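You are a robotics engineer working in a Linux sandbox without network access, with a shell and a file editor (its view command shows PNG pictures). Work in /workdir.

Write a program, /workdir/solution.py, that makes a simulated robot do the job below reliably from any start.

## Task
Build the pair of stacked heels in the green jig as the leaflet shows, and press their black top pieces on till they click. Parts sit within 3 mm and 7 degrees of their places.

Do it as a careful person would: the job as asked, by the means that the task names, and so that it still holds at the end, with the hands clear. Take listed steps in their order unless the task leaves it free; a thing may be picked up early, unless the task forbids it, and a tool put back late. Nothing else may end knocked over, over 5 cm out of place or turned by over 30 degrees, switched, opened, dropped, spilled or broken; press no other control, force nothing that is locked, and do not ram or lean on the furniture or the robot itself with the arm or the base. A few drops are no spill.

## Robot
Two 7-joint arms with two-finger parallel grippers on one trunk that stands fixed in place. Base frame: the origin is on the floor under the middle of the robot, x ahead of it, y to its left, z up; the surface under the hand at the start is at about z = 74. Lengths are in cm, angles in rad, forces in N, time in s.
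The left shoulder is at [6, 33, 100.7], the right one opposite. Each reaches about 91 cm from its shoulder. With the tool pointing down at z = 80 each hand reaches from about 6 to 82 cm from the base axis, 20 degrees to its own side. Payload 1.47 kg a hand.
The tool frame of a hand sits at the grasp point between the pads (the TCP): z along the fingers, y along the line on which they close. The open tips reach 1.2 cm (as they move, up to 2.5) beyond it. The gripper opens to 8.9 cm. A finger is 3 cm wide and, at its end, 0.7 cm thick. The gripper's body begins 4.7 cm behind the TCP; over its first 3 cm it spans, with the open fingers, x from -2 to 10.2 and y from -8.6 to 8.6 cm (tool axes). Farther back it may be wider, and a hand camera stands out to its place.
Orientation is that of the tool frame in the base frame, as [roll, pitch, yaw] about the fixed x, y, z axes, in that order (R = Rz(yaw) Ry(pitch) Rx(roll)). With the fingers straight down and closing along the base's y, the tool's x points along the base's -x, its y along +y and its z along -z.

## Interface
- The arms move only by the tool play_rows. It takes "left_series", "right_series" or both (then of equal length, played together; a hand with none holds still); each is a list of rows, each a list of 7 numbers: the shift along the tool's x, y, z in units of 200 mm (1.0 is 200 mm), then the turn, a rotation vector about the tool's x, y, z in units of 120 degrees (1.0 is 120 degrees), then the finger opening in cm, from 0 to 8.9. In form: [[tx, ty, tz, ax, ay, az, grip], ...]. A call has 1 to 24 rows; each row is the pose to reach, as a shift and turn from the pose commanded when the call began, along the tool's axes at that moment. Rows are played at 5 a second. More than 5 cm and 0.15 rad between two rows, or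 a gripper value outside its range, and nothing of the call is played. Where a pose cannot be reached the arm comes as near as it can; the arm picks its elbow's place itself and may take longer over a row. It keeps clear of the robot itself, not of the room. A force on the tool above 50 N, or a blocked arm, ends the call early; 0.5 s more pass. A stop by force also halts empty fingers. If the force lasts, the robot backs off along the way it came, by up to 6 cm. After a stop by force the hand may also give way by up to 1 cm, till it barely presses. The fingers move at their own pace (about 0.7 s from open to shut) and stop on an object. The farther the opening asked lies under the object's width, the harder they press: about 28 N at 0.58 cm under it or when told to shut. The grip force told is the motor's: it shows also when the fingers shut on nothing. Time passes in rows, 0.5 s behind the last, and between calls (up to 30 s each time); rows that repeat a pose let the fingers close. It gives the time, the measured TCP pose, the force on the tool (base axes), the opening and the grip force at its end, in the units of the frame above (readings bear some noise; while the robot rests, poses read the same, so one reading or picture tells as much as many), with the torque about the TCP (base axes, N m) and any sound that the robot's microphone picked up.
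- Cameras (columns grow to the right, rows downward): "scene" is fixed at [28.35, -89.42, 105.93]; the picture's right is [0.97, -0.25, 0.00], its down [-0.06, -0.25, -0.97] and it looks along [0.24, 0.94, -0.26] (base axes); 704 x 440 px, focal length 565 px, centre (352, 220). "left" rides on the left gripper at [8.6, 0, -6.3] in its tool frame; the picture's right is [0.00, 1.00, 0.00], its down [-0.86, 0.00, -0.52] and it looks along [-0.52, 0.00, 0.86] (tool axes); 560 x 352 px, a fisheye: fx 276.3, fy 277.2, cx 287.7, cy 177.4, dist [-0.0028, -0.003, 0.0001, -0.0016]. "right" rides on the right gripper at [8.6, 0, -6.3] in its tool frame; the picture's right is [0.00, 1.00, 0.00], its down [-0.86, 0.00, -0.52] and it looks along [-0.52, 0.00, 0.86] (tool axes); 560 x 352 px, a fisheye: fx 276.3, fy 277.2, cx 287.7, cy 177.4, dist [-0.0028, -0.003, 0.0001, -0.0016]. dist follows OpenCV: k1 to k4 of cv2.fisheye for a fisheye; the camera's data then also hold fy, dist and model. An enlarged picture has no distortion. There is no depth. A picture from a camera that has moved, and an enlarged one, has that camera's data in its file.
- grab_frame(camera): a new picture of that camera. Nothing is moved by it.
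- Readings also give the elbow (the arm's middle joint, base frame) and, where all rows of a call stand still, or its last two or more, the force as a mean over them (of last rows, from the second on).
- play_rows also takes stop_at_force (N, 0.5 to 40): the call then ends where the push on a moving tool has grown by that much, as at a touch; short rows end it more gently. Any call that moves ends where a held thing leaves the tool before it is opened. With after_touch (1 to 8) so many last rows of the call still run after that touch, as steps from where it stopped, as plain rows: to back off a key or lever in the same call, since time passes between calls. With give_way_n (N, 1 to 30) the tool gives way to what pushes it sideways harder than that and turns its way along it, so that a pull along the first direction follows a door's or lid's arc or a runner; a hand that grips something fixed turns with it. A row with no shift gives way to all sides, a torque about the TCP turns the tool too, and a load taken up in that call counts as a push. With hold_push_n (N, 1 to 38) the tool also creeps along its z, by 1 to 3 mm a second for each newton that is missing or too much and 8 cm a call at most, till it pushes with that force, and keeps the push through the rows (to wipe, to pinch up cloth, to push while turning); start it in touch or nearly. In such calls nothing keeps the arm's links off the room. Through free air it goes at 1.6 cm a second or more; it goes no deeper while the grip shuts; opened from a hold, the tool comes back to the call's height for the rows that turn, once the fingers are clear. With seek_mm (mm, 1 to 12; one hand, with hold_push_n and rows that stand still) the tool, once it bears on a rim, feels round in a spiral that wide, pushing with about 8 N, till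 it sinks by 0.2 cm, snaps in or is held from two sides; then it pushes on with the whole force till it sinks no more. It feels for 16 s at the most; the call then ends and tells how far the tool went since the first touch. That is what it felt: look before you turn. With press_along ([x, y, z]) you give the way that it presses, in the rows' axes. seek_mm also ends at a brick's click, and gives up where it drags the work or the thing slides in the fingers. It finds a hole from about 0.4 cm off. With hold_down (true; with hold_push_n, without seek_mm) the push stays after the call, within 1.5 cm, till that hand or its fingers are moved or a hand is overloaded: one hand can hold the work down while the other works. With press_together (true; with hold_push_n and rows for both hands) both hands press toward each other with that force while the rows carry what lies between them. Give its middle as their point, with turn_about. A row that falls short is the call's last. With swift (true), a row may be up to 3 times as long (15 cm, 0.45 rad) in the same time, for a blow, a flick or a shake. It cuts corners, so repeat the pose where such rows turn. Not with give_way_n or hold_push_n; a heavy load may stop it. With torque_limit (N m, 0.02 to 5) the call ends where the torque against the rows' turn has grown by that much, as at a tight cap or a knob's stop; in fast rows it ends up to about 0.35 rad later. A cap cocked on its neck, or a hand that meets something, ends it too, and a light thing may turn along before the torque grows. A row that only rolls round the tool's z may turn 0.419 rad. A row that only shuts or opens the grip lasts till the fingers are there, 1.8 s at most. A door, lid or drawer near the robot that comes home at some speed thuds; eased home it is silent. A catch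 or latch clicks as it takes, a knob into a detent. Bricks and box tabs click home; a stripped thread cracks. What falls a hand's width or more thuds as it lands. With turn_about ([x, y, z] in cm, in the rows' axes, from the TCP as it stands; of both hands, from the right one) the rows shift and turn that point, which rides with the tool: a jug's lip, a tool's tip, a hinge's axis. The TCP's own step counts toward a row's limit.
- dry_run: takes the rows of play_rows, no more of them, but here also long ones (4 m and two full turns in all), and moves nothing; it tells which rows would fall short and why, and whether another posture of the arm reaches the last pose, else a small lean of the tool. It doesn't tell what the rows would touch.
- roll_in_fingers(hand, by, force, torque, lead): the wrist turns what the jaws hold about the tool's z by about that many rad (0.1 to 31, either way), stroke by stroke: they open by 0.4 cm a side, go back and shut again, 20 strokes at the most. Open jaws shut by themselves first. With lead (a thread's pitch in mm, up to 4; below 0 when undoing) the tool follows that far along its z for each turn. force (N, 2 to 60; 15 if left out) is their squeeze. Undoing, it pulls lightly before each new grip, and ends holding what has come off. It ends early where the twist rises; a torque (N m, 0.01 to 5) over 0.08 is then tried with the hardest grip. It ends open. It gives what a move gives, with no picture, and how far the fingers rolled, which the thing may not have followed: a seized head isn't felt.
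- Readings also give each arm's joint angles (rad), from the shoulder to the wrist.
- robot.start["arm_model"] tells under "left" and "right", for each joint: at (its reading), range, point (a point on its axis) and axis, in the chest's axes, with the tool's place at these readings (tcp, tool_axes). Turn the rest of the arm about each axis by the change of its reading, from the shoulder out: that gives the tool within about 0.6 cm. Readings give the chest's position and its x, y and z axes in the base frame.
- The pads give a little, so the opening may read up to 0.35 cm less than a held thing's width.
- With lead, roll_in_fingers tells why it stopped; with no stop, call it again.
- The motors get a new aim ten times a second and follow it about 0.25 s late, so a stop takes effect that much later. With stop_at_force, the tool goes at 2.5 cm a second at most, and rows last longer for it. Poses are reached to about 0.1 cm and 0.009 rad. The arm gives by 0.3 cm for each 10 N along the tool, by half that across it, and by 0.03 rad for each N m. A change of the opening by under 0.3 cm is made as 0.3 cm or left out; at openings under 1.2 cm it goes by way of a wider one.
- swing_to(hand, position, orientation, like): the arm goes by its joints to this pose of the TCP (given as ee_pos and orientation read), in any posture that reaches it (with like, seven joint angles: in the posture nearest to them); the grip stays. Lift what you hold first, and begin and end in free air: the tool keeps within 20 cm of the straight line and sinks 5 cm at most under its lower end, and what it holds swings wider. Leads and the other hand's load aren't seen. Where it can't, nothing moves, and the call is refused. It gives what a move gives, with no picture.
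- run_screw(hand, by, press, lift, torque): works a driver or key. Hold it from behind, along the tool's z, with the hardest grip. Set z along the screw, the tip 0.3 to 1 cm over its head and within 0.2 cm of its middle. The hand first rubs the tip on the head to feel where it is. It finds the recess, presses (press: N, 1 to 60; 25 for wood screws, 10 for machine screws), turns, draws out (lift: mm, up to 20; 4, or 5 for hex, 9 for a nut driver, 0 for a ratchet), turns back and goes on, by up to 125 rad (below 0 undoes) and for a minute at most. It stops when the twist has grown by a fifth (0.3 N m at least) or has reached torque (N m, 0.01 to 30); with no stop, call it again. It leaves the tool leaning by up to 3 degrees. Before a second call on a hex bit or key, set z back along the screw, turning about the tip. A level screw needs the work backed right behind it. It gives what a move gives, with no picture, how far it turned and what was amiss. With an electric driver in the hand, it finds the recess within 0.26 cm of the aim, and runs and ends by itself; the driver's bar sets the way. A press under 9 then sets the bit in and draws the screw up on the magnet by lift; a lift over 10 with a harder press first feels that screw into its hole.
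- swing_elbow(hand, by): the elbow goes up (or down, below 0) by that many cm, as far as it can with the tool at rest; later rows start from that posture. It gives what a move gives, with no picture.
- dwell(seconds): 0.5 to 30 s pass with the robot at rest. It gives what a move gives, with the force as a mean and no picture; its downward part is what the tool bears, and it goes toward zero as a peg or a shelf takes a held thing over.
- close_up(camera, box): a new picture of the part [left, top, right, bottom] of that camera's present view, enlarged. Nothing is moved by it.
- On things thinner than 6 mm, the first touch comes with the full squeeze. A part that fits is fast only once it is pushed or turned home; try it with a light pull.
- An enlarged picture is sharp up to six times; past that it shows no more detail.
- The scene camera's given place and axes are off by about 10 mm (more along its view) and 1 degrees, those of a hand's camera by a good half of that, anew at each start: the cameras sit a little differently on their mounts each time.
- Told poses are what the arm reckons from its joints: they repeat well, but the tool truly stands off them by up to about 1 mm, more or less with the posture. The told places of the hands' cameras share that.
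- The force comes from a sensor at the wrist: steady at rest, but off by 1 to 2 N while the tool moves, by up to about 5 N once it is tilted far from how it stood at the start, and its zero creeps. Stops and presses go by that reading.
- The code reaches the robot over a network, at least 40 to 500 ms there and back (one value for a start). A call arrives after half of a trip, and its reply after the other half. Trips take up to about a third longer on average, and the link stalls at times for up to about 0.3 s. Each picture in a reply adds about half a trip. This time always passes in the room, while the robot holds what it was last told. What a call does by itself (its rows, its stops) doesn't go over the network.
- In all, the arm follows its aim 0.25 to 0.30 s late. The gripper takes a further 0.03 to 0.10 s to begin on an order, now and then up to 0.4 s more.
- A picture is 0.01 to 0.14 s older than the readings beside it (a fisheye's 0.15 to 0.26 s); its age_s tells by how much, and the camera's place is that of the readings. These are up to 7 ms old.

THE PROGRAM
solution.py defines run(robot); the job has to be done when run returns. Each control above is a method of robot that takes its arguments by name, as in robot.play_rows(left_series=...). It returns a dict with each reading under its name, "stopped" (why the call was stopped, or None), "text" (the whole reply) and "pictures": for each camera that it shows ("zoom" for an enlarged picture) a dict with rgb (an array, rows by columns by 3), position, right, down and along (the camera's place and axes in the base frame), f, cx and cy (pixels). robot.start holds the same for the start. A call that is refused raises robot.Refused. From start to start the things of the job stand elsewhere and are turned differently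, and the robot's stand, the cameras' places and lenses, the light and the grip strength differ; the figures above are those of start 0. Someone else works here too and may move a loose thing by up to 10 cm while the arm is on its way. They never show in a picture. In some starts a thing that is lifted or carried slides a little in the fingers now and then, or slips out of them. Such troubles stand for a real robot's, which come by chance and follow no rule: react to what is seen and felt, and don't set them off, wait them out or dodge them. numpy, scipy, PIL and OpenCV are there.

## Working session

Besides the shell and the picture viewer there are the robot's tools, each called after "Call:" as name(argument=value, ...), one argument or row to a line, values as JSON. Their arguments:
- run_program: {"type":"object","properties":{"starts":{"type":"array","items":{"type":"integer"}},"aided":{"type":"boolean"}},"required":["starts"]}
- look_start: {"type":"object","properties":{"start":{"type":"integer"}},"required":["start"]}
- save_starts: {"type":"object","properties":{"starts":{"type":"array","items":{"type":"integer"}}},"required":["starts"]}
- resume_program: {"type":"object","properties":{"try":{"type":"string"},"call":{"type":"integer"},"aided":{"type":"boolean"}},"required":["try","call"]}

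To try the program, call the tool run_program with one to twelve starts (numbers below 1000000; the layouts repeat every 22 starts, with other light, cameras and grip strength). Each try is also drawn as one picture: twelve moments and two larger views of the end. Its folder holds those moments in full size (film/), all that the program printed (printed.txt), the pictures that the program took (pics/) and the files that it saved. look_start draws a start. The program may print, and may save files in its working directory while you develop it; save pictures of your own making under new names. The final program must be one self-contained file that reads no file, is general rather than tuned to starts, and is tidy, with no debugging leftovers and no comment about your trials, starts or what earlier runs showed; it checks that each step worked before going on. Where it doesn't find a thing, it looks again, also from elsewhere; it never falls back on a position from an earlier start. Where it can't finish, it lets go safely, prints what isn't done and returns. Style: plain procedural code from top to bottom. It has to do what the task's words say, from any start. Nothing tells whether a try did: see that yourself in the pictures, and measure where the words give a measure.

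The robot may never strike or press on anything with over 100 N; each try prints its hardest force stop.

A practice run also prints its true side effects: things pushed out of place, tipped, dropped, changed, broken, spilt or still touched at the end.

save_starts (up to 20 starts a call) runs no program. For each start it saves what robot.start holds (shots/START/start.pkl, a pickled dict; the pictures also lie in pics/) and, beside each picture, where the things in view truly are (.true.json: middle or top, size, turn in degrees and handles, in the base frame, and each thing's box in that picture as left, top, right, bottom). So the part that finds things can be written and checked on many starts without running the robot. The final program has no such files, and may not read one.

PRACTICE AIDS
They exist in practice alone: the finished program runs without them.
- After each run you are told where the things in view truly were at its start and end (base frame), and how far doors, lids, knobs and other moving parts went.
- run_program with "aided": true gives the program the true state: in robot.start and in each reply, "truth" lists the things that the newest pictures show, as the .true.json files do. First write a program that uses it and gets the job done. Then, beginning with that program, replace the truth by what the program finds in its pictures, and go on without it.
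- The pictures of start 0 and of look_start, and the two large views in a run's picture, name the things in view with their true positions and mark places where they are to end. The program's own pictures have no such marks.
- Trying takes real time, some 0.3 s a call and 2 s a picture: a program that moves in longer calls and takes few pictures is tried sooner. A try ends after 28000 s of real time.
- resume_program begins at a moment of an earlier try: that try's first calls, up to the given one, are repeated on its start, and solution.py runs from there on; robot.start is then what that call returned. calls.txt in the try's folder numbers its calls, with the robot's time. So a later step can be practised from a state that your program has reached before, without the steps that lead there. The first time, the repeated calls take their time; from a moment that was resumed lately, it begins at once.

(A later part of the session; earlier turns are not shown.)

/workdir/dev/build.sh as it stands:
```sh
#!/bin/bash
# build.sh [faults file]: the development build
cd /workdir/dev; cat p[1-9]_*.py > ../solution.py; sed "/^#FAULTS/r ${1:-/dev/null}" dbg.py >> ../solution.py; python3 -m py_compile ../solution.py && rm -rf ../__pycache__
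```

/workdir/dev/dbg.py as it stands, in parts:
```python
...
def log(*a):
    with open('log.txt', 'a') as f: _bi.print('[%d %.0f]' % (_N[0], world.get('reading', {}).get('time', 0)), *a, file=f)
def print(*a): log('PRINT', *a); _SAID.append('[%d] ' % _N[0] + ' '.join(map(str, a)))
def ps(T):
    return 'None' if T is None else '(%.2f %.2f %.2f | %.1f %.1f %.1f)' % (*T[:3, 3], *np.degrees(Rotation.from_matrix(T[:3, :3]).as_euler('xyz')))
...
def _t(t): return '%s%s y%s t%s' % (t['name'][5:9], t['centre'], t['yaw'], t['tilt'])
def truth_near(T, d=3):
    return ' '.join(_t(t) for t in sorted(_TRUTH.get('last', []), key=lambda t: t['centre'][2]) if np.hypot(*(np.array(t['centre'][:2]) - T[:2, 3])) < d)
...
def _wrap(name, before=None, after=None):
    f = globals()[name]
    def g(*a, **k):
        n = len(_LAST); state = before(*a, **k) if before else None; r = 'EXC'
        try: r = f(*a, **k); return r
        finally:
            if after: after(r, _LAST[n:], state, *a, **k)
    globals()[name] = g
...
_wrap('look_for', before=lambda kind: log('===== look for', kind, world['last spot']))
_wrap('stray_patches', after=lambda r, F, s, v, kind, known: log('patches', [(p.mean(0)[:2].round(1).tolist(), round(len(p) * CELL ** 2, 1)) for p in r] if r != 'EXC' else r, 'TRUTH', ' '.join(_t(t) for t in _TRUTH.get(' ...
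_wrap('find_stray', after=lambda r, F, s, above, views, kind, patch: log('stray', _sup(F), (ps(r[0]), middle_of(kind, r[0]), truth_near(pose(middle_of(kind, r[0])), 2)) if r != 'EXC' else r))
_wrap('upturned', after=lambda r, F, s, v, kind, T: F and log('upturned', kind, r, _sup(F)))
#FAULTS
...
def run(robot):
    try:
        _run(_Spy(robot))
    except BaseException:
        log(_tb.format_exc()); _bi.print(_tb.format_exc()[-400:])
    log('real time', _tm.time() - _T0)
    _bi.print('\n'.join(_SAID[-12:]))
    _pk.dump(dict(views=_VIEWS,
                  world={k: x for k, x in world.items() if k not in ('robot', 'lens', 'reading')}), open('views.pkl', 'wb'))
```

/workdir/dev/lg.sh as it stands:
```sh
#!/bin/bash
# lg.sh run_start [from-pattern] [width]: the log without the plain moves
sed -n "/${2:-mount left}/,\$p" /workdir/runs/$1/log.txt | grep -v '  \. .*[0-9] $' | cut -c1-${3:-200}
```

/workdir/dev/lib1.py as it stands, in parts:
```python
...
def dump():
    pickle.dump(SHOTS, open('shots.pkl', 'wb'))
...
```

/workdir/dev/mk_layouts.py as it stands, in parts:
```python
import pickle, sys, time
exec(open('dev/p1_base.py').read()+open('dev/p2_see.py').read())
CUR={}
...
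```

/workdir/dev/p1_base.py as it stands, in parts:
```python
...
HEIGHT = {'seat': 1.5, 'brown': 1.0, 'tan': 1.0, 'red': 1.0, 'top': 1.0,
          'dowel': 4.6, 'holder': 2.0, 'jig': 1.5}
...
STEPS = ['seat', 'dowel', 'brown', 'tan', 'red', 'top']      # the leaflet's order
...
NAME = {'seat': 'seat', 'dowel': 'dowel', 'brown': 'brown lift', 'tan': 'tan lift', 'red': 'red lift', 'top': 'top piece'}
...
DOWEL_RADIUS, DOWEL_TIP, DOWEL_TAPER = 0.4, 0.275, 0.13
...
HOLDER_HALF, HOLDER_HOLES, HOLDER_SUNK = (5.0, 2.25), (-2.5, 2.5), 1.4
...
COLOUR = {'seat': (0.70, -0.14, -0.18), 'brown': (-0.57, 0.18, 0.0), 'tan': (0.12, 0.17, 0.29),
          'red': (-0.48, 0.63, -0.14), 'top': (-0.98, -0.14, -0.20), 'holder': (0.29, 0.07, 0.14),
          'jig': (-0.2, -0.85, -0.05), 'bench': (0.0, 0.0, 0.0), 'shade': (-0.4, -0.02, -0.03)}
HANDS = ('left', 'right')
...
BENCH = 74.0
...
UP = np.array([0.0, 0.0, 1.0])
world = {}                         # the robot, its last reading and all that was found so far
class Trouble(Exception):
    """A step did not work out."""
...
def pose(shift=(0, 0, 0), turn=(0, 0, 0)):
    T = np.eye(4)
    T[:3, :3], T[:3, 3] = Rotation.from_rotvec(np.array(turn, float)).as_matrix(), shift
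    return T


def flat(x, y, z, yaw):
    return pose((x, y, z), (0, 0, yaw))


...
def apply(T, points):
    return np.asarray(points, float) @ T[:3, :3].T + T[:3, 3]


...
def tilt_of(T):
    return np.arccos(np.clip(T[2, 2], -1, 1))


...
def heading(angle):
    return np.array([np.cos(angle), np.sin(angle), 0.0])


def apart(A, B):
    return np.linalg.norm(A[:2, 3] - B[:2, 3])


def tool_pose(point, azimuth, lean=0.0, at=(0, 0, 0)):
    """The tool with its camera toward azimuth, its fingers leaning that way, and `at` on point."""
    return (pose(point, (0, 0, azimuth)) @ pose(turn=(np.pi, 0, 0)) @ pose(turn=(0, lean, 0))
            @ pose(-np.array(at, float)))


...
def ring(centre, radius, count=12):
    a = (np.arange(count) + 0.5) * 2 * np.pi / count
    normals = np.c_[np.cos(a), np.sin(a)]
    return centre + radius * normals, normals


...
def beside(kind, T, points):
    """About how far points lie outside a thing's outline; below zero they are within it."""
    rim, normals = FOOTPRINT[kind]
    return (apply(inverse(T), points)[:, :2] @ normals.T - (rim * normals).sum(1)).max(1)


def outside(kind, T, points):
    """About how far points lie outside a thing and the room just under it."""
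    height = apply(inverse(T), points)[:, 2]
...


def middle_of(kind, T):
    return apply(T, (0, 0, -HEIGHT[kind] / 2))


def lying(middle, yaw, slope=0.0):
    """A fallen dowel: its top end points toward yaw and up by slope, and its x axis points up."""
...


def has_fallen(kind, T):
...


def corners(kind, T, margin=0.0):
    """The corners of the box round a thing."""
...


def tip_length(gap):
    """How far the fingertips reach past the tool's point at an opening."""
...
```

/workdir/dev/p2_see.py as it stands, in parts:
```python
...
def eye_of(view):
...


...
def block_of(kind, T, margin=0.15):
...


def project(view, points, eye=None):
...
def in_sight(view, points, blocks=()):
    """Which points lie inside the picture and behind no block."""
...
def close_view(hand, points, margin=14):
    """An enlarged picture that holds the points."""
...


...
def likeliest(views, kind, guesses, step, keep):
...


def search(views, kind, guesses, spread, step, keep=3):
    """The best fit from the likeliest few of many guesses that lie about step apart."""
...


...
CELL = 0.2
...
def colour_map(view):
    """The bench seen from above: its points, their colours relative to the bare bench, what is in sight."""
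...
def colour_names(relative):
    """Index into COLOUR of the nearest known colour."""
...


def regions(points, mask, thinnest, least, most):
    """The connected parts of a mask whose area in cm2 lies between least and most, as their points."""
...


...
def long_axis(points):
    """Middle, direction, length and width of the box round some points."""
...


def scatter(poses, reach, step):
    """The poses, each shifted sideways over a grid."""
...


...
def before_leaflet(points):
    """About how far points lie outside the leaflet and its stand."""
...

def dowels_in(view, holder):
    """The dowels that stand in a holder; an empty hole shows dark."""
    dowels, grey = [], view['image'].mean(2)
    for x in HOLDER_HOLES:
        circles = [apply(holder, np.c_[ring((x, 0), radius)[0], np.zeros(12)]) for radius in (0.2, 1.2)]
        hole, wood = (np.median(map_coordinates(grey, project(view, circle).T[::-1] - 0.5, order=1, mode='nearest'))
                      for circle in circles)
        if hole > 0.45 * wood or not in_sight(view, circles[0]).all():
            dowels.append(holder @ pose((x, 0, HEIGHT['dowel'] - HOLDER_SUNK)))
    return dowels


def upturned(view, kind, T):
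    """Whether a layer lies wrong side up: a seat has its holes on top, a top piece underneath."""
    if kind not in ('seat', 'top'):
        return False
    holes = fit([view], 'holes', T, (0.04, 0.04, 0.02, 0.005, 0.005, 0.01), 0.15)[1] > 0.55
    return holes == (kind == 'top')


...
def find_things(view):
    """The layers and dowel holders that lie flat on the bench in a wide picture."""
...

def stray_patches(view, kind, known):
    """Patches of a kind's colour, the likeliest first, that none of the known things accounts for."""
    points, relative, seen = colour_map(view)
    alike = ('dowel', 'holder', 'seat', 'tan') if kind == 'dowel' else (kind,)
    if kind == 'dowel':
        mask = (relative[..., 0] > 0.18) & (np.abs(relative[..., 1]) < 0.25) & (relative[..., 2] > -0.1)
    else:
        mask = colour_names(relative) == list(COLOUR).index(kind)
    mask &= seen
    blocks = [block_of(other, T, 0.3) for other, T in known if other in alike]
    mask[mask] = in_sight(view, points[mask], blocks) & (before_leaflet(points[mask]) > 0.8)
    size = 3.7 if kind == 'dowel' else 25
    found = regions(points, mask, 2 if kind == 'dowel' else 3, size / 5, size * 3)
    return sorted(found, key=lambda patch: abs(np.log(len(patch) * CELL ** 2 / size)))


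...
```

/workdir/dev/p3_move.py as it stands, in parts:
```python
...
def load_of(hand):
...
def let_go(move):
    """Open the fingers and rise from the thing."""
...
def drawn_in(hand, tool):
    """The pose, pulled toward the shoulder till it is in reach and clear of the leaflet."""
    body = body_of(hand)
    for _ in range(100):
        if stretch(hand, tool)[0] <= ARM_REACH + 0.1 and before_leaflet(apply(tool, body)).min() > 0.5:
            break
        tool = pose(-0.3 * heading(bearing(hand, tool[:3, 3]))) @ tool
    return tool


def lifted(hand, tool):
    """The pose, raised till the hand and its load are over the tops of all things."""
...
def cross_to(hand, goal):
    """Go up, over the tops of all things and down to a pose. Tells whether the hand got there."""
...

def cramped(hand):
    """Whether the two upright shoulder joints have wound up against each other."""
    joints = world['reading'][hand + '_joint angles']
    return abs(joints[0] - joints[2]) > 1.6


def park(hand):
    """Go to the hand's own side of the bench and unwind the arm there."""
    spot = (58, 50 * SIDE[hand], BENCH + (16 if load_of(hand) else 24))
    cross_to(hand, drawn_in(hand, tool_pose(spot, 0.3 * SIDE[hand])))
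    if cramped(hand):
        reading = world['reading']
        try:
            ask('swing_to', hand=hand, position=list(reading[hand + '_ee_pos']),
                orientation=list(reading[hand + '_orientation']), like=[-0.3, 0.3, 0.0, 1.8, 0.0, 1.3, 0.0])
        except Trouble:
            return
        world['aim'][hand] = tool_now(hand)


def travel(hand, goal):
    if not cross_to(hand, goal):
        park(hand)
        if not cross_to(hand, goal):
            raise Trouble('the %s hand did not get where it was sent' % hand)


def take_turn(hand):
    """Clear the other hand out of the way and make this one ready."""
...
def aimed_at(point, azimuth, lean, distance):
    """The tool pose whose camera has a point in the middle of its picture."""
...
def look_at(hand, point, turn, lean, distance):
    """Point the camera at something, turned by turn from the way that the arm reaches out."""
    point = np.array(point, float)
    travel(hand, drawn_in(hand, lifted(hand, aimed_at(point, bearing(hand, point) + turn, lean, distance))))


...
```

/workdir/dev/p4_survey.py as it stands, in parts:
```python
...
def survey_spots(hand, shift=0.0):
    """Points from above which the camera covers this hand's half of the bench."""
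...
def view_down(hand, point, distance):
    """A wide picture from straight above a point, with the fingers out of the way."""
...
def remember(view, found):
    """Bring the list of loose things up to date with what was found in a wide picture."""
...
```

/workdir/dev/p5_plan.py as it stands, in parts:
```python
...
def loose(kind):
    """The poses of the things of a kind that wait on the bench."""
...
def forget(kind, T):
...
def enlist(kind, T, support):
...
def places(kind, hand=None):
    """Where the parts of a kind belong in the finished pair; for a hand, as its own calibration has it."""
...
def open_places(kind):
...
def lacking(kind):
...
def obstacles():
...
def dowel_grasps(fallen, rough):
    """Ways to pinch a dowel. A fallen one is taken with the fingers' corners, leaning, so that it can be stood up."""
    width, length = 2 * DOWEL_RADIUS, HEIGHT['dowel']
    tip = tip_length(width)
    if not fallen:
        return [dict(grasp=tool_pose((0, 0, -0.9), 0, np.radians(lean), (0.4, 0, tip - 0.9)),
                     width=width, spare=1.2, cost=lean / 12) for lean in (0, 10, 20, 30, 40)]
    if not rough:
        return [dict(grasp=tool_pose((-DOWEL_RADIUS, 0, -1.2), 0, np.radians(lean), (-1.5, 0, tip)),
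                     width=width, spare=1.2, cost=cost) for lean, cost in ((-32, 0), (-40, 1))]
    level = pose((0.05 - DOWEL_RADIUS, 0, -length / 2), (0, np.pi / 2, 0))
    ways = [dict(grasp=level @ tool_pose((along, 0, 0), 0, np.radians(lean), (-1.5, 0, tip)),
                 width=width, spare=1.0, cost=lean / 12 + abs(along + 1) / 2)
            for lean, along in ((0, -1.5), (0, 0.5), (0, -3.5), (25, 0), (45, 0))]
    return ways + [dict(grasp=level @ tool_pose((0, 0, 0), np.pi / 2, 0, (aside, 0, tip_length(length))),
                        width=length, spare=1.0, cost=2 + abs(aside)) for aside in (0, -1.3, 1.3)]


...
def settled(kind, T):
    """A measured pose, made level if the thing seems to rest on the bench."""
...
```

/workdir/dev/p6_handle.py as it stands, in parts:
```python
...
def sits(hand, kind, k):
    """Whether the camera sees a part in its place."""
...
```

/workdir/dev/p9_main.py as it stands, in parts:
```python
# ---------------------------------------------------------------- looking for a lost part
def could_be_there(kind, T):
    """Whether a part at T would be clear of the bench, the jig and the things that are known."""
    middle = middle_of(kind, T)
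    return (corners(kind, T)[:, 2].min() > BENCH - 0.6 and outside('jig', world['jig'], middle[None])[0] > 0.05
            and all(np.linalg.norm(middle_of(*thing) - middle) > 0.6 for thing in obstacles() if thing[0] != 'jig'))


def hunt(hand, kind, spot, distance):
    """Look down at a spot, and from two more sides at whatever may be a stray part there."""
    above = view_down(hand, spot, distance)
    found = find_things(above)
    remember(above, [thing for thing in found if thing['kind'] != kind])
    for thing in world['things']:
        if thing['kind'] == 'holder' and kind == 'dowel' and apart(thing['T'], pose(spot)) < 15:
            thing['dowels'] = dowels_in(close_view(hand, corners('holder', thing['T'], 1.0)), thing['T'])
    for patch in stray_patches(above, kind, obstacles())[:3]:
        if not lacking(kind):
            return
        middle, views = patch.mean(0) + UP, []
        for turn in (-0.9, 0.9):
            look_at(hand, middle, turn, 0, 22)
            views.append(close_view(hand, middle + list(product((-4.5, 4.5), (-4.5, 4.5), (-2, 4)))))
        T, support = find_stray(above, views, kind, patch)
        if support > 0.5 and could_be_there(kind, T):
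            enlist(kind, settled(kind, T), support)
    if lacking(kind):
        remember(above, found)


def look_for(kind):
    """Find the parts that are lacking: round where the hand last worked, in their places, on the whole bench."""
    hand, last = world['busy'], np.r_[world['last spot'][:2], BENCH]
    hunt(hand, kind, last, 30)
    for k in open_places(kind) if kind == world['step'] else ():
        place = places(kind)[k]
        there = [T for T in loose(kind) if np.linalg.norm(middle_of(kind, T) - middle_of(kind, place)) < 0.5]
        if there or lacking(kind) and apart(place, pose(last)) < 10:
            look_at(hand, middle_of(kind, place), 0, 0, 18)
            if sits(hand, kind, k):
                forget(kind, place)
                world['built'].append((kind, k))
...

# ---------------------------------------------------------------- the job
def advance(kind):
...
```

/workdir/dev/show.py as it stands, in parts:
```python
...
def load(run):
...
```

```bash
cd /workdir; dev/lg.sh 016_start24 "===== dowel" 230 | grep -v "^.*  \. play" | grep -v "^.* \(load\|place\|feel\) " | head -50; grep -h upturned runs/016_*/log.txt | awk '{print $4,$5,$7}' | sort | uniq -c
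```

```text
[172 473] ===== dowel right 1 0.7 (73.17 -38.16 79.24 | 0.0 -0.1 -7.7) (65.88 -5.08 79.99 | 0.0 0.0 22.0) (-0.40 0.00 0.68 | 180.0 0.0 0.0)
[175 478] again holder 0.87 (73.50 -35.73 76.03 | 0.1 -0.1 82.1)  hol[73.4, -35.8, 75.0] y-98.0 t0 dowe[73.1, -38.3, 76.9] y-98.0 t0
[180 492] PRINT Trouble: INJECTED drop.
[180 492] ===== look for dowel [ 67.78 -15.91  86.78]
[182 495] patches [([79.6, -15.5], 3.2)] TRUTH seat[66.3, -16.0, 75.7] y-90.0 t0 dowe[79.5, -15.7, 74.4] y175.0 t90
[186 505] stray dowel 0.86 dowel 0.86 dowel 0.86 dowel 0.86 ('(79.74 -13.43 74.49 | 84.3 -89.3 -179.3)', array([ 79.54, -15.73,  74.49]), 'dowe[79.5, -15.7, 74.4] y175.0 t90')
[186 505] ===== dowel right 1 0.7 (73.84 -33.25 79.20 | 0.0 0.0 -7.9) (65.88 -5.08 79.99 | 0.0 0.0 22.0) (-0.40 0.00 0.68 | 180.0 0.0 0.0)
[189 511] again holder 0.90 (73.44 -35.72 76.03 | 0.0 0.1 82.2) dowe[73.8, -33.3, 76.9] y-98.0 t0
[194 525] PRINT Trouble: INJECTED drop.
[194 525] ===== look for dowel [65.8  -6.14 86.7 ]
[196 528] patches [([56.3, -8.7], 2.5)] TRUTH seat[66.3, -4.0, 75.7] y-90.0 t0 lift[54.3, -3.7, 74.5] y38.0 t0 seat[66.3, -16.0, 75.7] y-90.0 t0 dowe[56.0, -8.3, 74.4] y-5.0 t90
[200 538] stray dowel 0.85 dowel 0.85 dowel 0.85 dowel 0.85 ('(56.23 -5.94 74.43 | -145.5 -89.8 50.9)', array([56.04, -8.23, 74.43]), 'dowe[56.0, -8.3, 74.4] y-5.0 t90')
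[200 538] ===== dowel right 3 1.7 (55.86 -10.52 74.40 | 85.4 -90.0 0.0) (65.88 -17.08 79.99 | 0.0 0.0 -68.0) (2.19 0.00 0.11 | 180.0 32.0 0.0)
[203 544] again dowel 0.92 (55.87 -10.40 74.43 | -179.9 -89.4 -94.4) dowe[56.0, -8.3, 74.4] y-5.0 t90
[209 563] PRINT Trouble: INJECTED drop.
[209 563] ===== look for dowel [ 62.13 -15.46  85.25]
[211 566] patches [([57.7, -15.2], 2.8)] TRUTH seat[66.3, -16.0, 75.7] y-90.0 t0 dowe[57.7, -15.4, 74.4] y-92.0 t90
[215 575] stray dowel 0.84 dowel 0.85 dowel 0.84 dowel 0.85 ('(55.41 -15.28 74.39 | -0.9 -89.8 -0.9)', array([ 57.71, -15.35,  74.38]), 'dowe[57.7, -15.4, 74.4] y-92.0 t90')
[215 575] ===== dowel right 3 1.6 (55.41 -15.28 74.40 | -1.8 -90.0 0.0) (65.88 -17.08 79.99 | 0.0 0.0 -68.0) (2.19 0.00 0.11 | 180.0 32.0 0.0)
[218 584] again dowel 0.93 (55.53 -15.15 74.41 | -179.9 -89.5 178.3) dowe[57.7, -15.4, 74.4] y-92.0 t90
[229 613] sits True dowel 0.92 (65.85 -17.08 80.02 | -0.3 -0.3 -90.0) dowe[65.9, -17.2, 77.7] y169.0 t180
[229 613] ===== dowel left 1 2.8 (79.48 12.45 79.20 | -0.1 0.0 -25.5) (65.88 -5.08 79.99 | 0.0 0.0 -22.0) (-0.92 0.00 0.45 | 180.0 -20.0 0.0)
[234 624] again holder 0.90 (80.46 9.87 75.98 | 0.6 -0.1 109.6) dowe[79.6, 12.2, 76.9] y-70.0 t0
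[244 649] sits True dowel 0.86 (65.90 -5.09 79.95 | 0.2 -0.3 -90.0) dowe[65.8, -5.1, 77.7] y-67.0 t0
[244 649] ===== dowel left 2 4.4 (81.29 7.51 79.20 | 0.0 0.0 -25.4) (65.88 -14.88 79.99 | 0.0 0.0 -68.0) (-0.92 0.00 0.45 | 180.0 -20.0 0.0)
[247 652] again holder 0.85 (80.52 9.83 75.98 | 0.5 -1.5 109.4) dowe[81.2, 7.5, 76.9] y-70.0 t0
[257 676] sits True dowel 0.81 (65.96 -14.92 79.95 | 0.2 -0.3 -90.0) dowe[65.9, -14.9, 77.7] y-113.0 t0
[257 676] ===== dowel left 0 4.1 (79.67 12.21 79.20 | 0.0 0.0 -25.6) (65.87 -2.88 79.99 | 0.0 0.0 -68.0) (-0.92 0.00 0.45 | 180.0 -20.0 0.0)
[260 680] again holder 0.83 (80.43 9.86 75.83 | 4.3 -0.4 109.5)  hol[80.4, 9.9, 75.0] y-70.0 t0
[260 680] PRINT Trouble: a dowel is not where it was.
[260 680] PRINT Trouble: a dowel cannot be reached.
[260 680] PRINT Trouble: a dowel cannot be reached.
[260 680] PRINT Trouble: a dowel cannot be reached.
[260 680] PRINT Trouble: a dowel cannot be reached.
[260 680] PRINT Giving up: a dowel cannot be reached.
[261 685] PRINT Not placed: 1 dowel, 2 brown lift, 2 tan lift, 2 red lift, 2 top piece. Top pieces not pressed on: 2.
[261 685] real time 606.2352042198181
      1 seat False 0.81
      3 seat False 0.93
      2 seat False 0.94
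      3 seat True 0.04
      5 seat True 0.05
      2 seat True 0.06
      1 seat True 0.12
```

```bash
cd /workdir; for f in runs/01[1-6]*/log.txt; do grep -H -B3 "left the tool\|slipped" $f | grep "left the tool\|=====" | cut -c1-260; done | head -40; grep -h "TROUBLE\|Trouble" runs/015*/log.txt | cut -c1-100
```

```text
runs/011_start11/log.txt:[138 360]   . play_ r 24  [47.55, -21.27, 83.89] F [0.5, 0.0, -0.5] gap 4.77 0.1 J 0.5 0.1 -0.2 2.4 0.0 0.7 1.4 E 129.51 ['stopped in row 10 (right hand): the held thing left the tool; the commanded pose is now the measured one']
runs/011_start11/log.txt:[138 363] TROUBLE the right hand did not get where it was sent (stopped in row 10 (right hand): the held thing left the tool; the commanded pose is now the measured one) []
runs/015_start0/log.txt:[58 154]   . play_ r 23 stop=5 [61.11, 5.99, 82.48] F [0.2, 0.1, -0.1] gap 4.91 J 0.5 0.9 0.2 1.2 -0.1 1.1 -0.9 ['stopped in row 14 (right hand): the held thing left the tool; the commanded pose is now the measured one']
runs/015_start0/log.txt:[133 341]   . play_ r 18  [64.62, -26.09, 84.89] F [0.2, 0.4, 0.3] gap 0.0 J 0.2 0.5 -0.1 1.7 0.1 0.9 -0.1 ['stopped in row 6 (right hand): the held thing left the tool; the commanded pose is now the measured one']
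runs/015_start0/log.txt:[158 397]   . play_ l 23  [71.58, 25.84, 85.6] F [-0.1, 0.0, -0.4] gap 0.0 J -0.1 0.8 0.3 1.2 -0.3 1.1 -0.0 ['stopped in row 6 (left hand): the held thing left the tool; the commanded pose is now the measured one']
runs/015_start0/log.txt:[199 495]   . play_ l 9  [61.17, -10.86, 83.79] F [0.5, 0.1, -0.3] gap 4.72 J 0.7 1.0 0.0 0.8 -0.0 1.3 2.2 ['stopped in row 8 (left hand): the held thing left the tool; the commanded pose is now the measured one']
runs/015_start0/log.txt:[314 796]   . play_ r 24  [68.14, -9.98, 84.2] F [0.8, 0.2, -0.2] gap 4.25 J 0.5 0.7 -0.1 1.4 -0.1 0.9 1.0 ['stopped in row 21 (right hand): the held thing left the tool; the commanded pose is now the measured one']
runs/015_start9/log.txt:[139 347]   . play_ r 22 stop=5 [60.62, -14.43, 83.45] F [0.0, 0.0, -0.3] gap 0.0 J 0.8 0.6 -0.5 1.8 0.1 0.9 1.5 ['stopped in row 19 (right hand): the held thing left the tool; the commanded pose is now the measured one']
runs/015_start9/log.txt:[227 560]   . play_ r 21  [47.91, -33.89, 83.87] F [-0.4, 0.0, 0.0] gap 4.44 J -0.0 0.0 0.0 2.4 0.0 0.7 -1.4 ['stopped in row 13 (right hand): the held thing left the tool; the commanded pose is now the measured one']
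runs/015_start9/log.txt:[241 598]   . play_ r 19  [61.01, -21.11, 83.94] F [-0.4, 0.1, 0.3] gap 4.44 J -0.3 0.5 0.6 1.8 -0.3 0.9 -1.1 ['stopped in row 18 (right hand): the held thing left the tool; the commanded pose is now the measured one']
[60 161] PRINT Trouble: a seat slipped out of the fingers.
[135 347] PRINT Trouble: a dowel slipped out of the fingers.
[160 403] PRINT Trouble: a dowel slipped out of the fingers.
[201 502] PRINT Trouble: a brown lift slipped out of the fingers.
[316 805] PRINT Trouble: a top piece slipped out of the fingers.
[252 633] PRINT Trouble: the fingers did not get hold of a top piece.
[256 641] PRINT Trouble: a top piece is not where it was.
[57 152] PRINT Trouble: the fingers did not get hold of a seat.
[75 197] PRINT Trouble: a seat is not where it was.
[141 355] PRINT Trouble: a dowel slipped out of the fingers.
[229 567] PRINT Trouble: a red lift slipped out of the fingers.
[243 606] PRINT Trouble: a red lift slipped out of the fingers.
```

```bash
cd /workdir; python3 dev/show.py 016_start26 171 182 193 195 197 199 201 cols=3 s=0.9 2>&1 | tail -3
```

```text
(no output)
```

View /tmp/a.png

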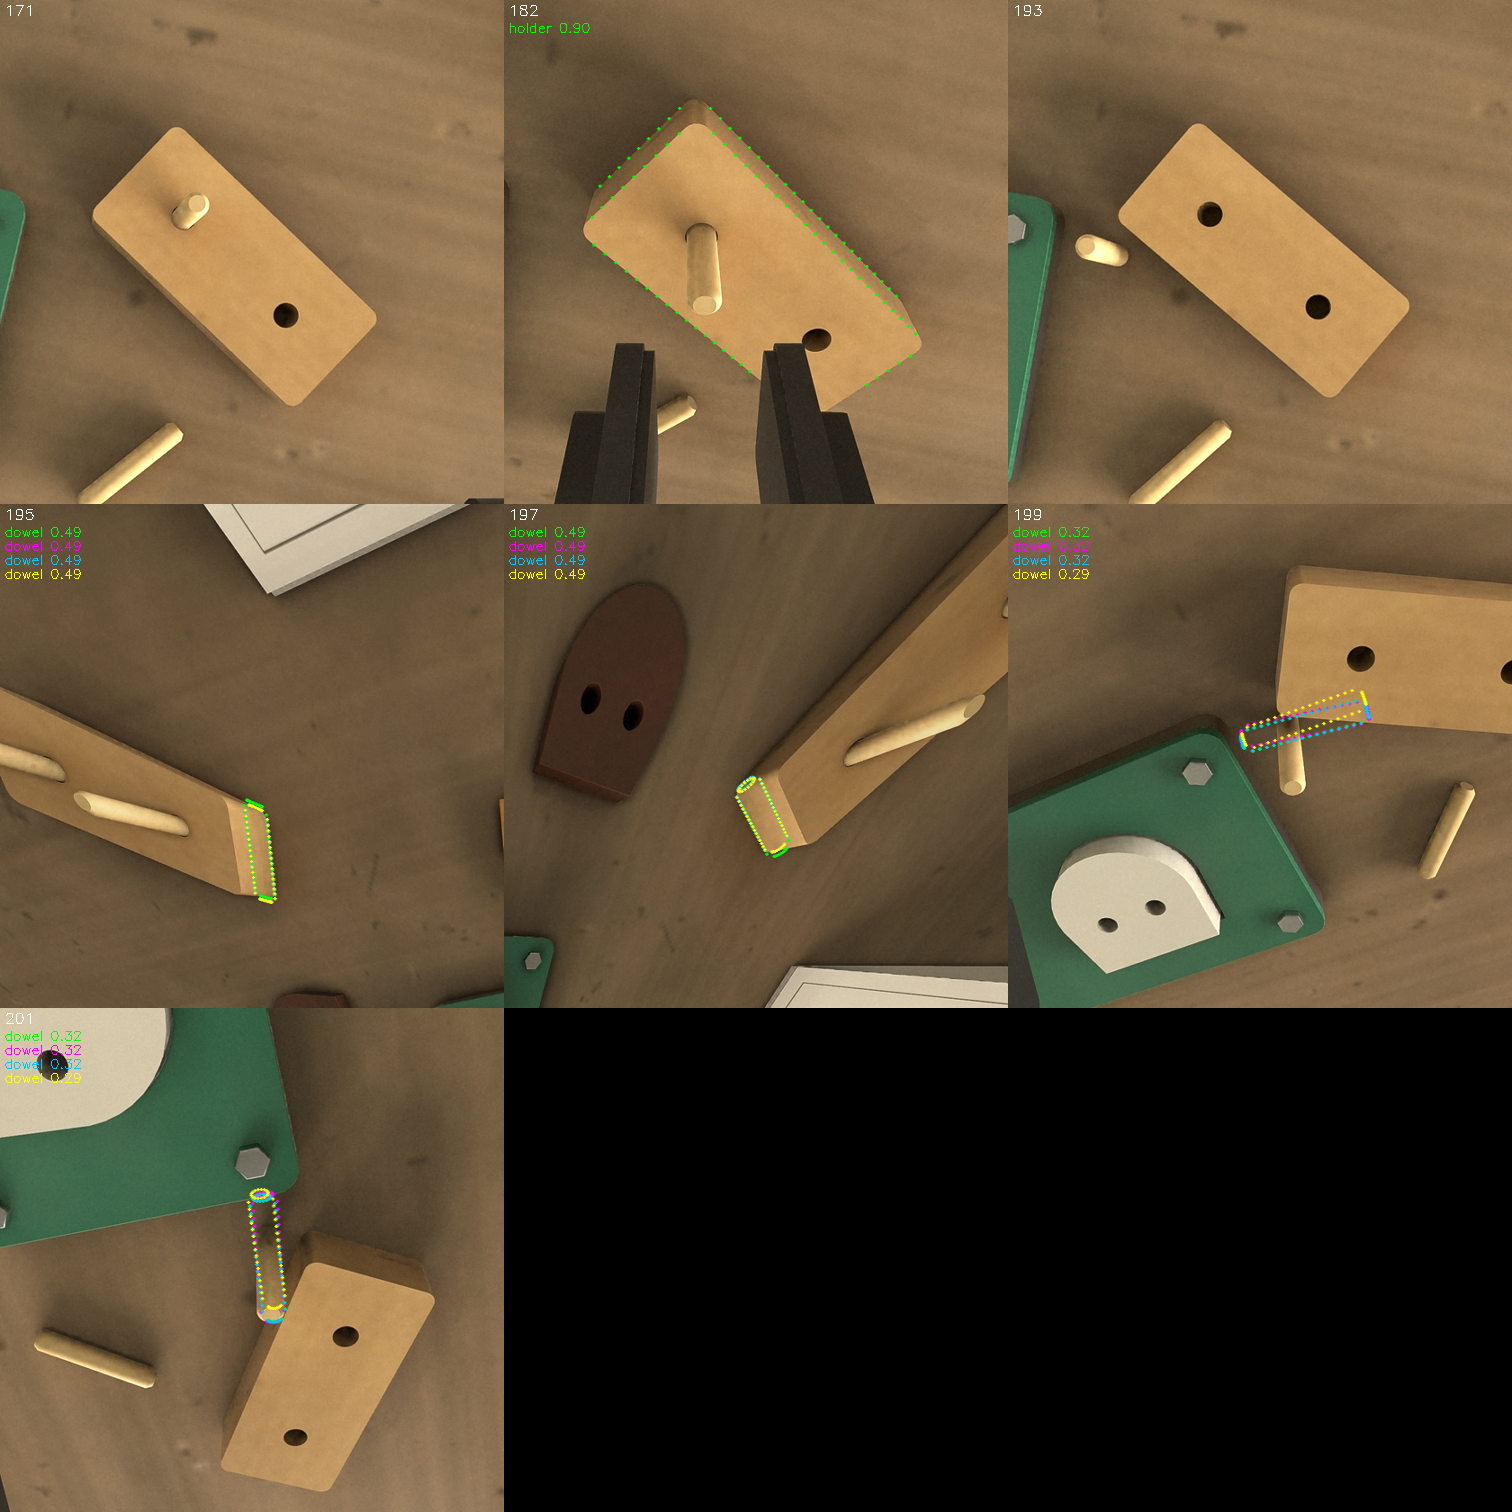

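```bash
cd /workdir
cat > /tmp/c.py <<'E'
import sys; sys.path.insert(0,'/workdir/dev')
from show import *
np.set_printoptions(precision=2, suppress=True, linewidth=200)
for run in ['015_start0','015_start3','015_start9','015_start11','016_start24','016_start26','016_start27']:
    V=load(run); S={}
    for v in V:
        if v.get('model')!='fisheye' or not v['truth'] or v['n']<48 or v['n']>330: continue
        pts,rel,seen=colour_map(v); eye=eye_of(v)[:3,3]
        for t in v['truth']:
            c=np.array(t['centre']); nm=t['name']
            if np.hypot(*(c-eye)[:2])>0.8*(eye[2]-BENCH): continue
            if 'dowe' in nm:
                key='dowel_l' if 45<t['tilt']<135 else 'dowel_s'; P=c+(0,0,1.5*(key=='dowel_s'))
            elif 'hol' in nm: key='holder'; P=c+(0,0,1)
            elif 'seat' in nm: key='seat'; P=c+(0,0,.75)+heading(np.radians(t['yaw']+90))*1.5
            else: continue
            Q=eye+(P-eye)*(BENCH+.8-eye[2])/(P[2]-eye[2])
            i,j=np.round((Q[:2]-pts[0,0,:2])/CELL).astype(int)
            if 0<=i<len(pts) and 0<=j<len(pts) and seen[i,j]: S.setdefault(key,[]).append(rel[i,j])
    print(run)
    for k in sorted(S): a=np.array(S[k]); print('  ',k,len(a),*np.percentile(a,(15,50,85),axis=0))
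E
python3 /tmp/c.py
```

```text
015_start0
   dowel_s 35 [ 0.12 -0.04  0.02] [0.32 0.03 0.13] [0.73 0.07 0.15]
   seat 11 [-0.5  -0.14 -0.18] [ 0.66 -0.13 -0.16] [ 0.74  0.29 -0.05]
015_start3
   dowel_s 11 [ 0.23 -0.01  0.06] [0.29 0.02 0.14] [0.57 0.08 0.16]
   seat 2 [ 0.76 -0.14 -0.17] [ 0.76 -0.14 -0.16] [ 0.77 -0.14 -0.16]
015_start9
   dowel_s 22 [ 0.22 -0.02  0.04] [0.35 0.01 0.13] [0.7  0.07 0.15]
   seat 7 [ 0.   -0.14 -0.17] [ 0.71 -0.14 -0.17] [0.75 0.22 0.32]
015_start11
   dowel_s 12 [ 0.12 -0.01  0.08] [0.27 0.04 0.14] [0.58 0.08 0.17]
   seat 2 [ 0.7  -0.14 -0.18] [ 0.73 -0.14 -0.17] [ 0.76 -0.13 -0.16]
016_start24
   dowel_l 7 [ 0.47 -0.03  0.05] [ 0.52 -0.01  0.06] [0.6 0.  0.1]
   dowel_s 18 [ 0.2  -0.02  0.05] [0.34 0.04 0.13] [0.71 0.08 0.17]
   seat 14 [ 0.72 -0.15 -0.18] [ 0.76 -0.14 -0.18] [ 0.79 -0.14 -0.16]
016_start26
   dowel_l 11 [ 0.13 -0.01  0.08] [ 0.3  -0.01  0.1 ] [0.44 0.   0.13]
   dowel_s 41 [ 0.17 -0.02  0.05] [0.29 0.02 0.13] [0.71 0.08 0.15]
   seat 25 [ 0.74 -0.15 -0.18] [ 0.8  -0.14 -0.18] [ 0.83 -0.14 -0.17]
016_start27
   dowel_s 47 [ 0.31 -0.07 -0.01] [ 0.38 -0.    0.11] [0.98 0.07 0.15]
   seat 25 [ 0.75 -0.15 -0.19] [ 0.79 -0.14 -0.18] [ 0.81 -0.14 -0.17]
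```

```bash
cd /workdir/dev; python3 - <<'E'
import re
def sub(f, a, b):
    s=open(f).read(); assert s.count(a)==1, (f, a, s.count(a)); open(f,'w').write(s.replace(a,b))
def cut(f, start, end, new):
    s=open(f).read(); i=s.index(start); j=s.index(end, i) if end else len(s); open(f,'w').write(s[:i]+new+s[j:])

cut('p2_see.py', 'def dowels_in(', 'def upturned(', '''def dowels_in(view, holder):
    """The dowels that stand in a holder. An empty hole shows dark; one out of sight counts as it was last known."""
    spots = [holder @ pose((x, 0, HEIGHT['dowel'] - HOLDER_SUNK)) for x in HOLDER_HOLES]
    known = [thing for thing in world['things'] if thing['kind'] == 'holder' and apart(thing['T'], holder) < 1]
    dowels, grey = [], view['image'].mean(2)
    for x, spot, other in zip(HOLDER_HOLES, spots, spots[::-1]):
        circles = [apply(holder, np.c_[ring((x, 0), radius)[0], np.zeros(12)]) for radius in (0.2, 1.2)]
        hole, wood = (np.median(map_coordinates(grey, project(view, circle).T[::-1] - 0.5, order=1, mode='nearest'))
                      for circle in circles)
        if in_sight(view, circles[0], [block_of('dowel', other, 0.05)]).mean() > 0.7:
            filled = hole > 0.45 * wood
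        else:
            filled = all(any(apart(spot, old) < 1.5 for old in thing['dowels']) for thing in known)
        if filled:
            dowels.append(spot)
    return dowels


''')

cut('p2_see.py', 'def stray_patches(', None, '''def stray_spots(view, kind, known):
    """The middles of patches of a kind's colour that none of the known things accounts for, the likeliest first."""
    points, relative, seen = colour_map(view)
    if kind == 'dowel':
        alike, size = ('dowel', 'holder', 'seat', 'tan'), 3.0
        mask = (relative[..., 0] > 0.18) & (np.abs(relative[..., 1]) < 0.25) & (relative[..., 2] > -0.1)
    else:
        alike, size = (kind,), 25.0
        mask = colour_names(relative) == list(COLOUR).index(kind)
    mask &= seen & (np.linalg.norm(points[..., :2] - eye_of(view)[:2, 3], axis=-1) < 25)
    blocks = [block_of(other, T, 0.3) for other, T in known if other in alike]
    mask[mask] = in_sight(view, points[mask], blocks) & (before_leaflet(points[mask]) > 0.8)
    found = regions(points, mask, 2 if kind == 'dowel' else 3, size / 7, size * 3.5)
    found.sort(key=lambda patch: abs(np.log(len(patch) * CELL ** 2 / size)))
    return [np.r_[long_axis(patch)[0], patch[0, 2]] for patch in found]


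def stray_layers(above, views, kind, spot):
    """Fits of a layer that may lie tilted and on anything, from its spot in a view from above and from two more."""
    eye, found = eye_of(above)[:3, 3], []
    shapes = scatter([flat(*spot, turn) for turn in np.arange(30) * np.pi / 15], 1.2, 0.4)
    tilts = [np.zeros(3)] + [tilt * heading(a) for tilt in (0.2, 0.45) for a in np.arange(8) * np.pi / 4]
    for shape in likeliest([above], kind, shapes, 0.6, 4):
        middle = middle_of(kind, shape)
        guesses = [pose(eye + (middle - eye) * (BENCH + height - eye[2]) / (middle[2] - eye[2]), tilt)
                   @ pose(-middle) @ shape for height in np.arange(0.4, 7, 0.5) for tilt in tilts]
        found.append(search(views, kind, scatter(guesses, 0.3, 0.3), (0.6, 0.6, 0.6, 0.15, 0.15, 0.2), 0.5))
    return found


def resting_dowels(spot, known, step=0.3):
    """The ways that a dowel may rest near a spot, on the bench or on the known things: upright, and lying by direction."""
    count, margin = 26, 8
    cells = np.moveaxis(np.mgrid[:2 * count + 1, :2 * count + 1], 0, -1)
    points = np.dstack([spot[:2] + step * (cells - count), np.full(cells.shape[:2], BENCH)]).reshape(-1, 3)
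    ground = np.max([points[:, 2]] + [T[2, 3] * (beside(kind, T, points) < 0) for kind, T in known if kind != 'dowel'], axis=0)
    ground, cells = ground.reshape(cells.shape[:2]), cells[margin:-margin, margin:-margin].reshape(-1, 2)
    along, slopes = np.linspace(-2.1, 2.1, 15), np.linspace(-0.75, 0.75, 11)

    def spread_out(shapes, heights):
        shapes[:, :3, 3] += np.c_[spot[:2] + step * (cells - count), heights]
        return shapes

    families = [spread_out(np.tile(np.eye(4), (len(cells), 1, 1)), ground[tuple(cells.T)] + HEIGHT['dowel'])]
    for yaw in np.arange(20) * np.pi / 20:
        under = ground[tuple(np.round(cells + along[:, None, None] * heading(yaw)[:2] / step).astype(int).T)]
        heights = (under[:, None] - np.tan(slopes)[:, None] * along).max(2) + DOWEL_RADIUS / np.cos(slopes)
        shapes = np.array([lying((0, 0, 0), yaw, slope) for slope in slopes])
        families.append(spread_out(shapes[heights.argmin(1)], heights.min(1)))
    return families


def stray_dowels(views, spot, known):
    """Fits of a dowel near a spot, other than the known ones."""
    found = []
    for guesses in resting_dowels(spot, known):
        for T in (T for kind, T in known if kind == 'dowel'):
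            guesses = guesses[np.linalg.norm(middle_of('dowel', guesses)[:, :2] - middle_of('dowel', T)[:2], axis=1) > 0.7]
        spread = (0.3, 0.4, 0.4, 0.15, 0.1, 0.01) if has_fallen('dowel', guesses[0]) else (0.4, 0.4, 0.1, 0.02, 0.02, 0.01)
        found.append(search(views, 'dowel', guesses, spread, 0.35, keep=2))
    return found


''')
sub('p1_base.py', "    return apply(T, (0, 0, -HEIGHT[kind] / 2))", "    return T[..., :3, 3] - T[..., :3, 2] * HEIGHT[kind] / 2")

cut('p9_main.py', 'def could_be_there(', '# ---------------------------------------------------------------- the job', '''def could_be_there(kind, T):
    """Whether a part at T would be clear of the bench and of the things that are known."""
    middle = middle_of(kind, T)
    return corners(kind, T)[:, 2].min() > BENCH - 0.6 and all(
        np.linalg.norm(middle_of(other, at) - middle) > 0.6 if other == 'dowel' else outside(other, at, middle[None])[0] > 0.05
        for other, at in obstacles())


def examine(hand, kind, above, spot):
    """Look at a spot from two sides, and list a stray part that shows there."""
    views = []
    for turn in (-0.9, 0.9):
        look_at(hand, spot + UP, turn, 0, 22)
        views.append(close_view(hand, spot + list(product((-5, 5), (-5, 5), (-1, 5)))))
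    fits = stray_dowels(views, spot, obstacles()) if kind == 'dowel' else stray_layers(above, views, kind, spot)
    T, support = max((one for one in fits if could_be_there(kind, one[0])), key=lambda one: one[1], default=(None, 0))
    if support > 0.55:
        enlist(kind, settled(kind, T), support)


def hunt(hand, kind, spot, distance):
    """Look down at a spot, and examine whatever may be a stray part there. Gives the picture."""
    above = view_down(hand, spot, distance)
    found = find_things(above)
    remember(above, [thing for thing in found if thing['kind'] != kind])
    for thing in world['things']:
        if thing['kind'] == 'holder' and kind == 'dowel' and apart(thing['T'], pose(spot)) < 15:
            thing['dowels'] = dowels_in(close_view(hand, corners('holder', thing['T'], 1.0)), thing['T'])
    for stray in stray_spots(above, kind, obstacles())[:3]:
        if lacking(kind):
            examine(hand, kind, above, stray)
    if lacking(kind):
        remember(above, found)
    return above


def look_for(kind):
    """Find the parts that are lacking: round where the hand last worked, in their places, on the whole bench."""
    hand, last = world['busy'], np.r_[world['last spot'][:2], BENCH]
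    above = hunt(hand, kind, last, 30)
    for k in open_places(kind) if kind == world['step'] else ():
        place = places(kind)[k]
        there = [T for T in loose(kind) if np.linalg.norm(middle_of(kind, T) - middle_of(kind, place)) < 0.5]
        if there or lacking(kind) and apart(place, pose(last)) < 10:
            look_at(hand, middle_of(kind, place), 0, 0, 18)
            if sits(hand, kind, k):
                forget(kind, place)
                world['built'].append((kind, k))
    pale = [T for other, T in obstacles() if kind == 'dowel' and other in ('holder', 'seat', 'tan')]
    for T in sorted(pale, key=lambda T: apart(T, pose(last))):
        if lacking(kind) and apart(T, pose(last)) < 15:
            examine(hand, kind, above, T[:3, 3] - UP)
    for shift, side in product((0, 6), sorted(HANDS, key=lambda side: side != hand)):
        for spot in sorted(survey_spots(side, shift), key=lambda spot: np.linalg.norm(spot - last)):
            if lacking(kind):
                take_turn(side)
                hunt(side, kind, spot, 36)
    if lacking(kind):
        raise Trouble('a %s cannot be found' % NAME[kind])


''')

cut('p3_move.py', 'def cramped(', 'def park(', '''def wrist_flipped(hand):
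    return world['reading'][hand + '_joint angles'][5] < 0


def cramped(hand):
    """Whether the two upright shoulder joints have wound up against each other, or the wrist has flipped."""
    joints = world['reading'][hand + '_joint angles']
    return abs(joints[0] - joints[2]) > 1.6 or wrist_flipped(hand)


''')
sub('p3_move.py', "    if not cross_to(hand, goal):\n        park(hand)", "    if not cross_to(hand, goal) or wrist_flipped(hand):\n        park(hand)")
sub('p3_move.py', "    for _ in range(100):", "    for _ in range(200):")
sub('p3_move.py', "    travel(hand, drawn_in(hand, lifted(hand, aimed_at(", "    cross_to(hand, drawn_in(hand, lifted(hand, aimed_at(")
sub('p5_plan.py', '''    return ways + [dict(grasp=level @ tool_pose((0, 0, 0), np.pi / 2, 0, (aside, 0, tip_length(length))),
                        width=length, spare=1.0, cost=2 + abs(aside)) for aside in (0, -1.3, 1.3)]''',
'''    return ways + [dict(grasp=level @ tool_pose((0, 0, 0), np.pi / 2, np.radians(lean), (aside, 0, tip_length(length))),
                        width=length, spare=1.0, cost=2 + abs(aside) + lean / 12)
                   for lean, aside in ((0, 0), (0, -1.3), (0, 1.3), (30, -1.5), (45, -1.5))]''')

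s=open('dbg.py').read()
i=s.index("_wrap('stray_patches'"); j=s.index("_wrap('upturned'")
s=s[:i]+'''_wrap('stray_spots', after=lambda r, F, s, v, kind, known: log('spots', [p[:2].round(1).tolist() for p in r] if r != 'EXC' else r, 'TRUTH', ' '.join(_t(t) for t in _TRUTH.get('last', []) if np.hypot(*(np.array(t['centre'][:2]) - world['last spot'][:2])) < 14 and t['name'][5:9] != ' hol')))
def _stray(r, F, s, hand, kind, above, spot):
    _EXAMS.append(dict(kind=kind, above=above['n'], views=[v['n'] for v in _VIEWS[-2:]], spot=spot, known=s[0], truth=_TRUTH.get('last')))
    F = sorted(F, key=lambda f: -f[2]); new = loose(kind)[s[1]:] if kind != 'dowel' else [t['T'] for t in world['things'][-1:] if len(loose(kind)) > s[1]]
    log('examine', spot[:2], ' '.join('%.2f' % f[2] for f in F[:5]), *((ps(new[0]), middle_of(kind, new[0]), truth_near(pose(middle_of(kind, new[0])), 1.5)) if new else ('none',)))
_EXAMS = []
_wrap('examine', before=lambda hand, kind, above, spot: (obstacles(), len(loose(kind))), after=_stray)
'''+s[j:]
s=s.replace("_pk.dump(dict(views=_VIEWS,","_pk.dump(dict(views=_VIEWS, exams=_EXAMS,")
open('dbg.py','w').write(s)
open('f_drop.py','w').write('''# practice: let parts fall at random moments of the carry
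_rng = np.random.default_rng(); _play = play; _persist = persist
def play(hand, tools, **options):
    load = load_of(hand)
    if load and 'fuse' not in load:
        load['fuse'] = int(_rng.integers(8, 58)) if _BUDGET.get(load['kind'], 0) > 0 and _rng.random() < _CHANCE and load['place'] is not None else 10 ** 6
    if load and load['fuse'] < len(tools):
        _play(hand, tools[:load['fuse'] + 1], **options); _BUDGET[load['kind']] -= 1
        let_go(load); raise Trouble('INJECTED drop')
    if load: load['fuse'] -= len(tools)
    return _play(hand, tools, **options)
def persist(kind, tries):
    if world['step'] and not any(_BUDGET.get(k) is not None for k in STEPS[STEPS.index(kind):]): return Trouble('end of test')
    return _persist(kind, tries + (_BUDGET.get(kind, 0) if world['step'] else 0))
''')
E
(echo "_BUDGET = dict(dowel=10); _CHANCE = 0.85"; cat f_drop.py) > f_dowel.py; ./build.sh f_dowel.py; cat /tmp/t.py; cat t_plan.py
```

```text
import sys; sys.argv=['x']; sys.path.insert(0,'dev')
from t_plan import *
for st in range(12):
    setup(st); out=[]; t0=time.time()
    for kind in ('seat','top'):
        for T in loose(kind):
            m=turning_moves(kind,T)
            if m: out.append('direct '+m[0]['hand'][0]+m[1]['hand'][0])
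            else: out.append('via' if move_nearer(kind,T,lambda g: turning_moves(kind,g)) else 'NONE')
    world['built']=[('seat',0),('seat',1),('dowel',0)]; rng=np.random.default_rng(st); res=''
    while len(res)<10:
        p=np.array([rng.uniform(45,78),rng.uniform(-35,35),74.4]); T=lying(p,rng.uniform(-3.2,3.2)); P=apply(T,[(0,0,-z) for z in (0,2.3,4.6)])
        if min(beside(k,X,P).min() for k,X in obstacles())<0.45 or before_leaflet(P).min()<1: continue
        if moves_from('dowel',T,[1])[0]['cost']<UNFIT: res+='d'
        else: res+='n' if move_nearer('dowel',T,lambda g: moves_from('dowel',g,[1])[0]['cost']<UNFIT) else 'X'
    print(st,'%.0fs'%(time.time()-t0),out,res,flush=True)
import pickle, sys, time, glob
exec(''.join(open(f).read() for f in sorted(glob.glob('dev/p[1-5]_*.py'))))
L=pickle.load(open('dev/layouts.pkl','rb'))
def desc(m):
    if m is None or m['cost']>=UNFIT: return 'X'
    g=m['grasp']; return '%s%d/%d:%.1f'%(m['hand'][0], round(np.degrees(azimuth_of(g if m['kind']!='dowel' else m['goal']@g))), round(np.degrees(np.arccos(-g[2,2]))), m['cost'])
def setup(st):
    import copy
    world.update(built=[], failed=[], shoulder={'left':np.array([6,33,100.7]),'right':np.array([6,-33,100.7])}, **copy.deepcopy(L[st]))
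    for t in world['things']: t['dowels']=[t['T']@pose((x,0,3.2)) for x in HOLDER_HOLES] if t['kind']=='holder' else []
if __name__=='__main__':
  for st in map(int,sys.argv[1:]):
    setup(st); t0=time.time(); out=[]
    for kind in LAYERS:
        for m in share_out(kind):
            if m['cost']>=UNFIT:
                r=move_nearer(kind,m['start'],lambda g: moves_from(kind,g,[m['place']])[0]['cost']<UNFIT); out.append('[%s %s]'%(kind,desc(r)))
                if r: forget(kind,m['start']); enlist(kind,r['goal'],1)
    for kind in STEPS:
        while open_places(kind):
            m=share_out(kind)[0]; out.append(kind[:2]+' '+desc(m)); forget(kind,m['start']); world['built'].append((kind,m['place']))
    print(st,'%.0fs'%(time.time()-t0),' | '.join(out))
```

```bash
cd /workdir; cat > /tmp/s.py <<'E'
import sys,time; sys.path.insert(0,'/workdir/dev')
from show import *
exec(open('/workdir/dev/p5_plan.py').read()); exec(open('/workdir/dev/p9_main.py').read())
np.set_printoptions(precision=2, suppress=True, linewidth=200)
V={v['n']:v for v in load('016_start26')}
for ns,spot in (((199,201),(65.2,-4.0)),((195,197),(77,27.5))):
    t=time.time(); F=stray_dowels([V[n] for n in ns],np.array([*spot,74.8]),obstacles()); F.sort(key=lambda f:-f[1])
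    print(time.time()-t,[(middle_of('dowel',T),round(tilt_of(T),2),round(s,2),could_be_there('dowel',T)) for T,s in F[:4]])
E
python3 /tmp/s.py
```

```text
8.693983793258667 [(array([65.02, -4.69, 76.18]), np.float64(0.01), np.float64(0.77), True), (array([69.06, -8.78, 76.89]), np.float64(1.58), np.float64(0.45), True), (array([67.91, -6.13, 76.05]), np.float64(1.47), np.float64(0.42), False), (array([67.99, -6.21, 76.  ]), np.float64(1.41), np.float64(0.41), False)]
7.036157131195068 [(array([76.82, 28.41, 76.28]), np.float64(1.56), np.float64(0.45), True), (array([78.92, 30.59, 78.15]), np.float64(0.01), np.float64(0.45), True), (array([78.54, 31.74, 76.36]), np.float64(1.6), np.float64(0.4), True), (array([79.74, 30.86, 76.32]), np.float64(1.56), np.float64(0.35), True)]
```

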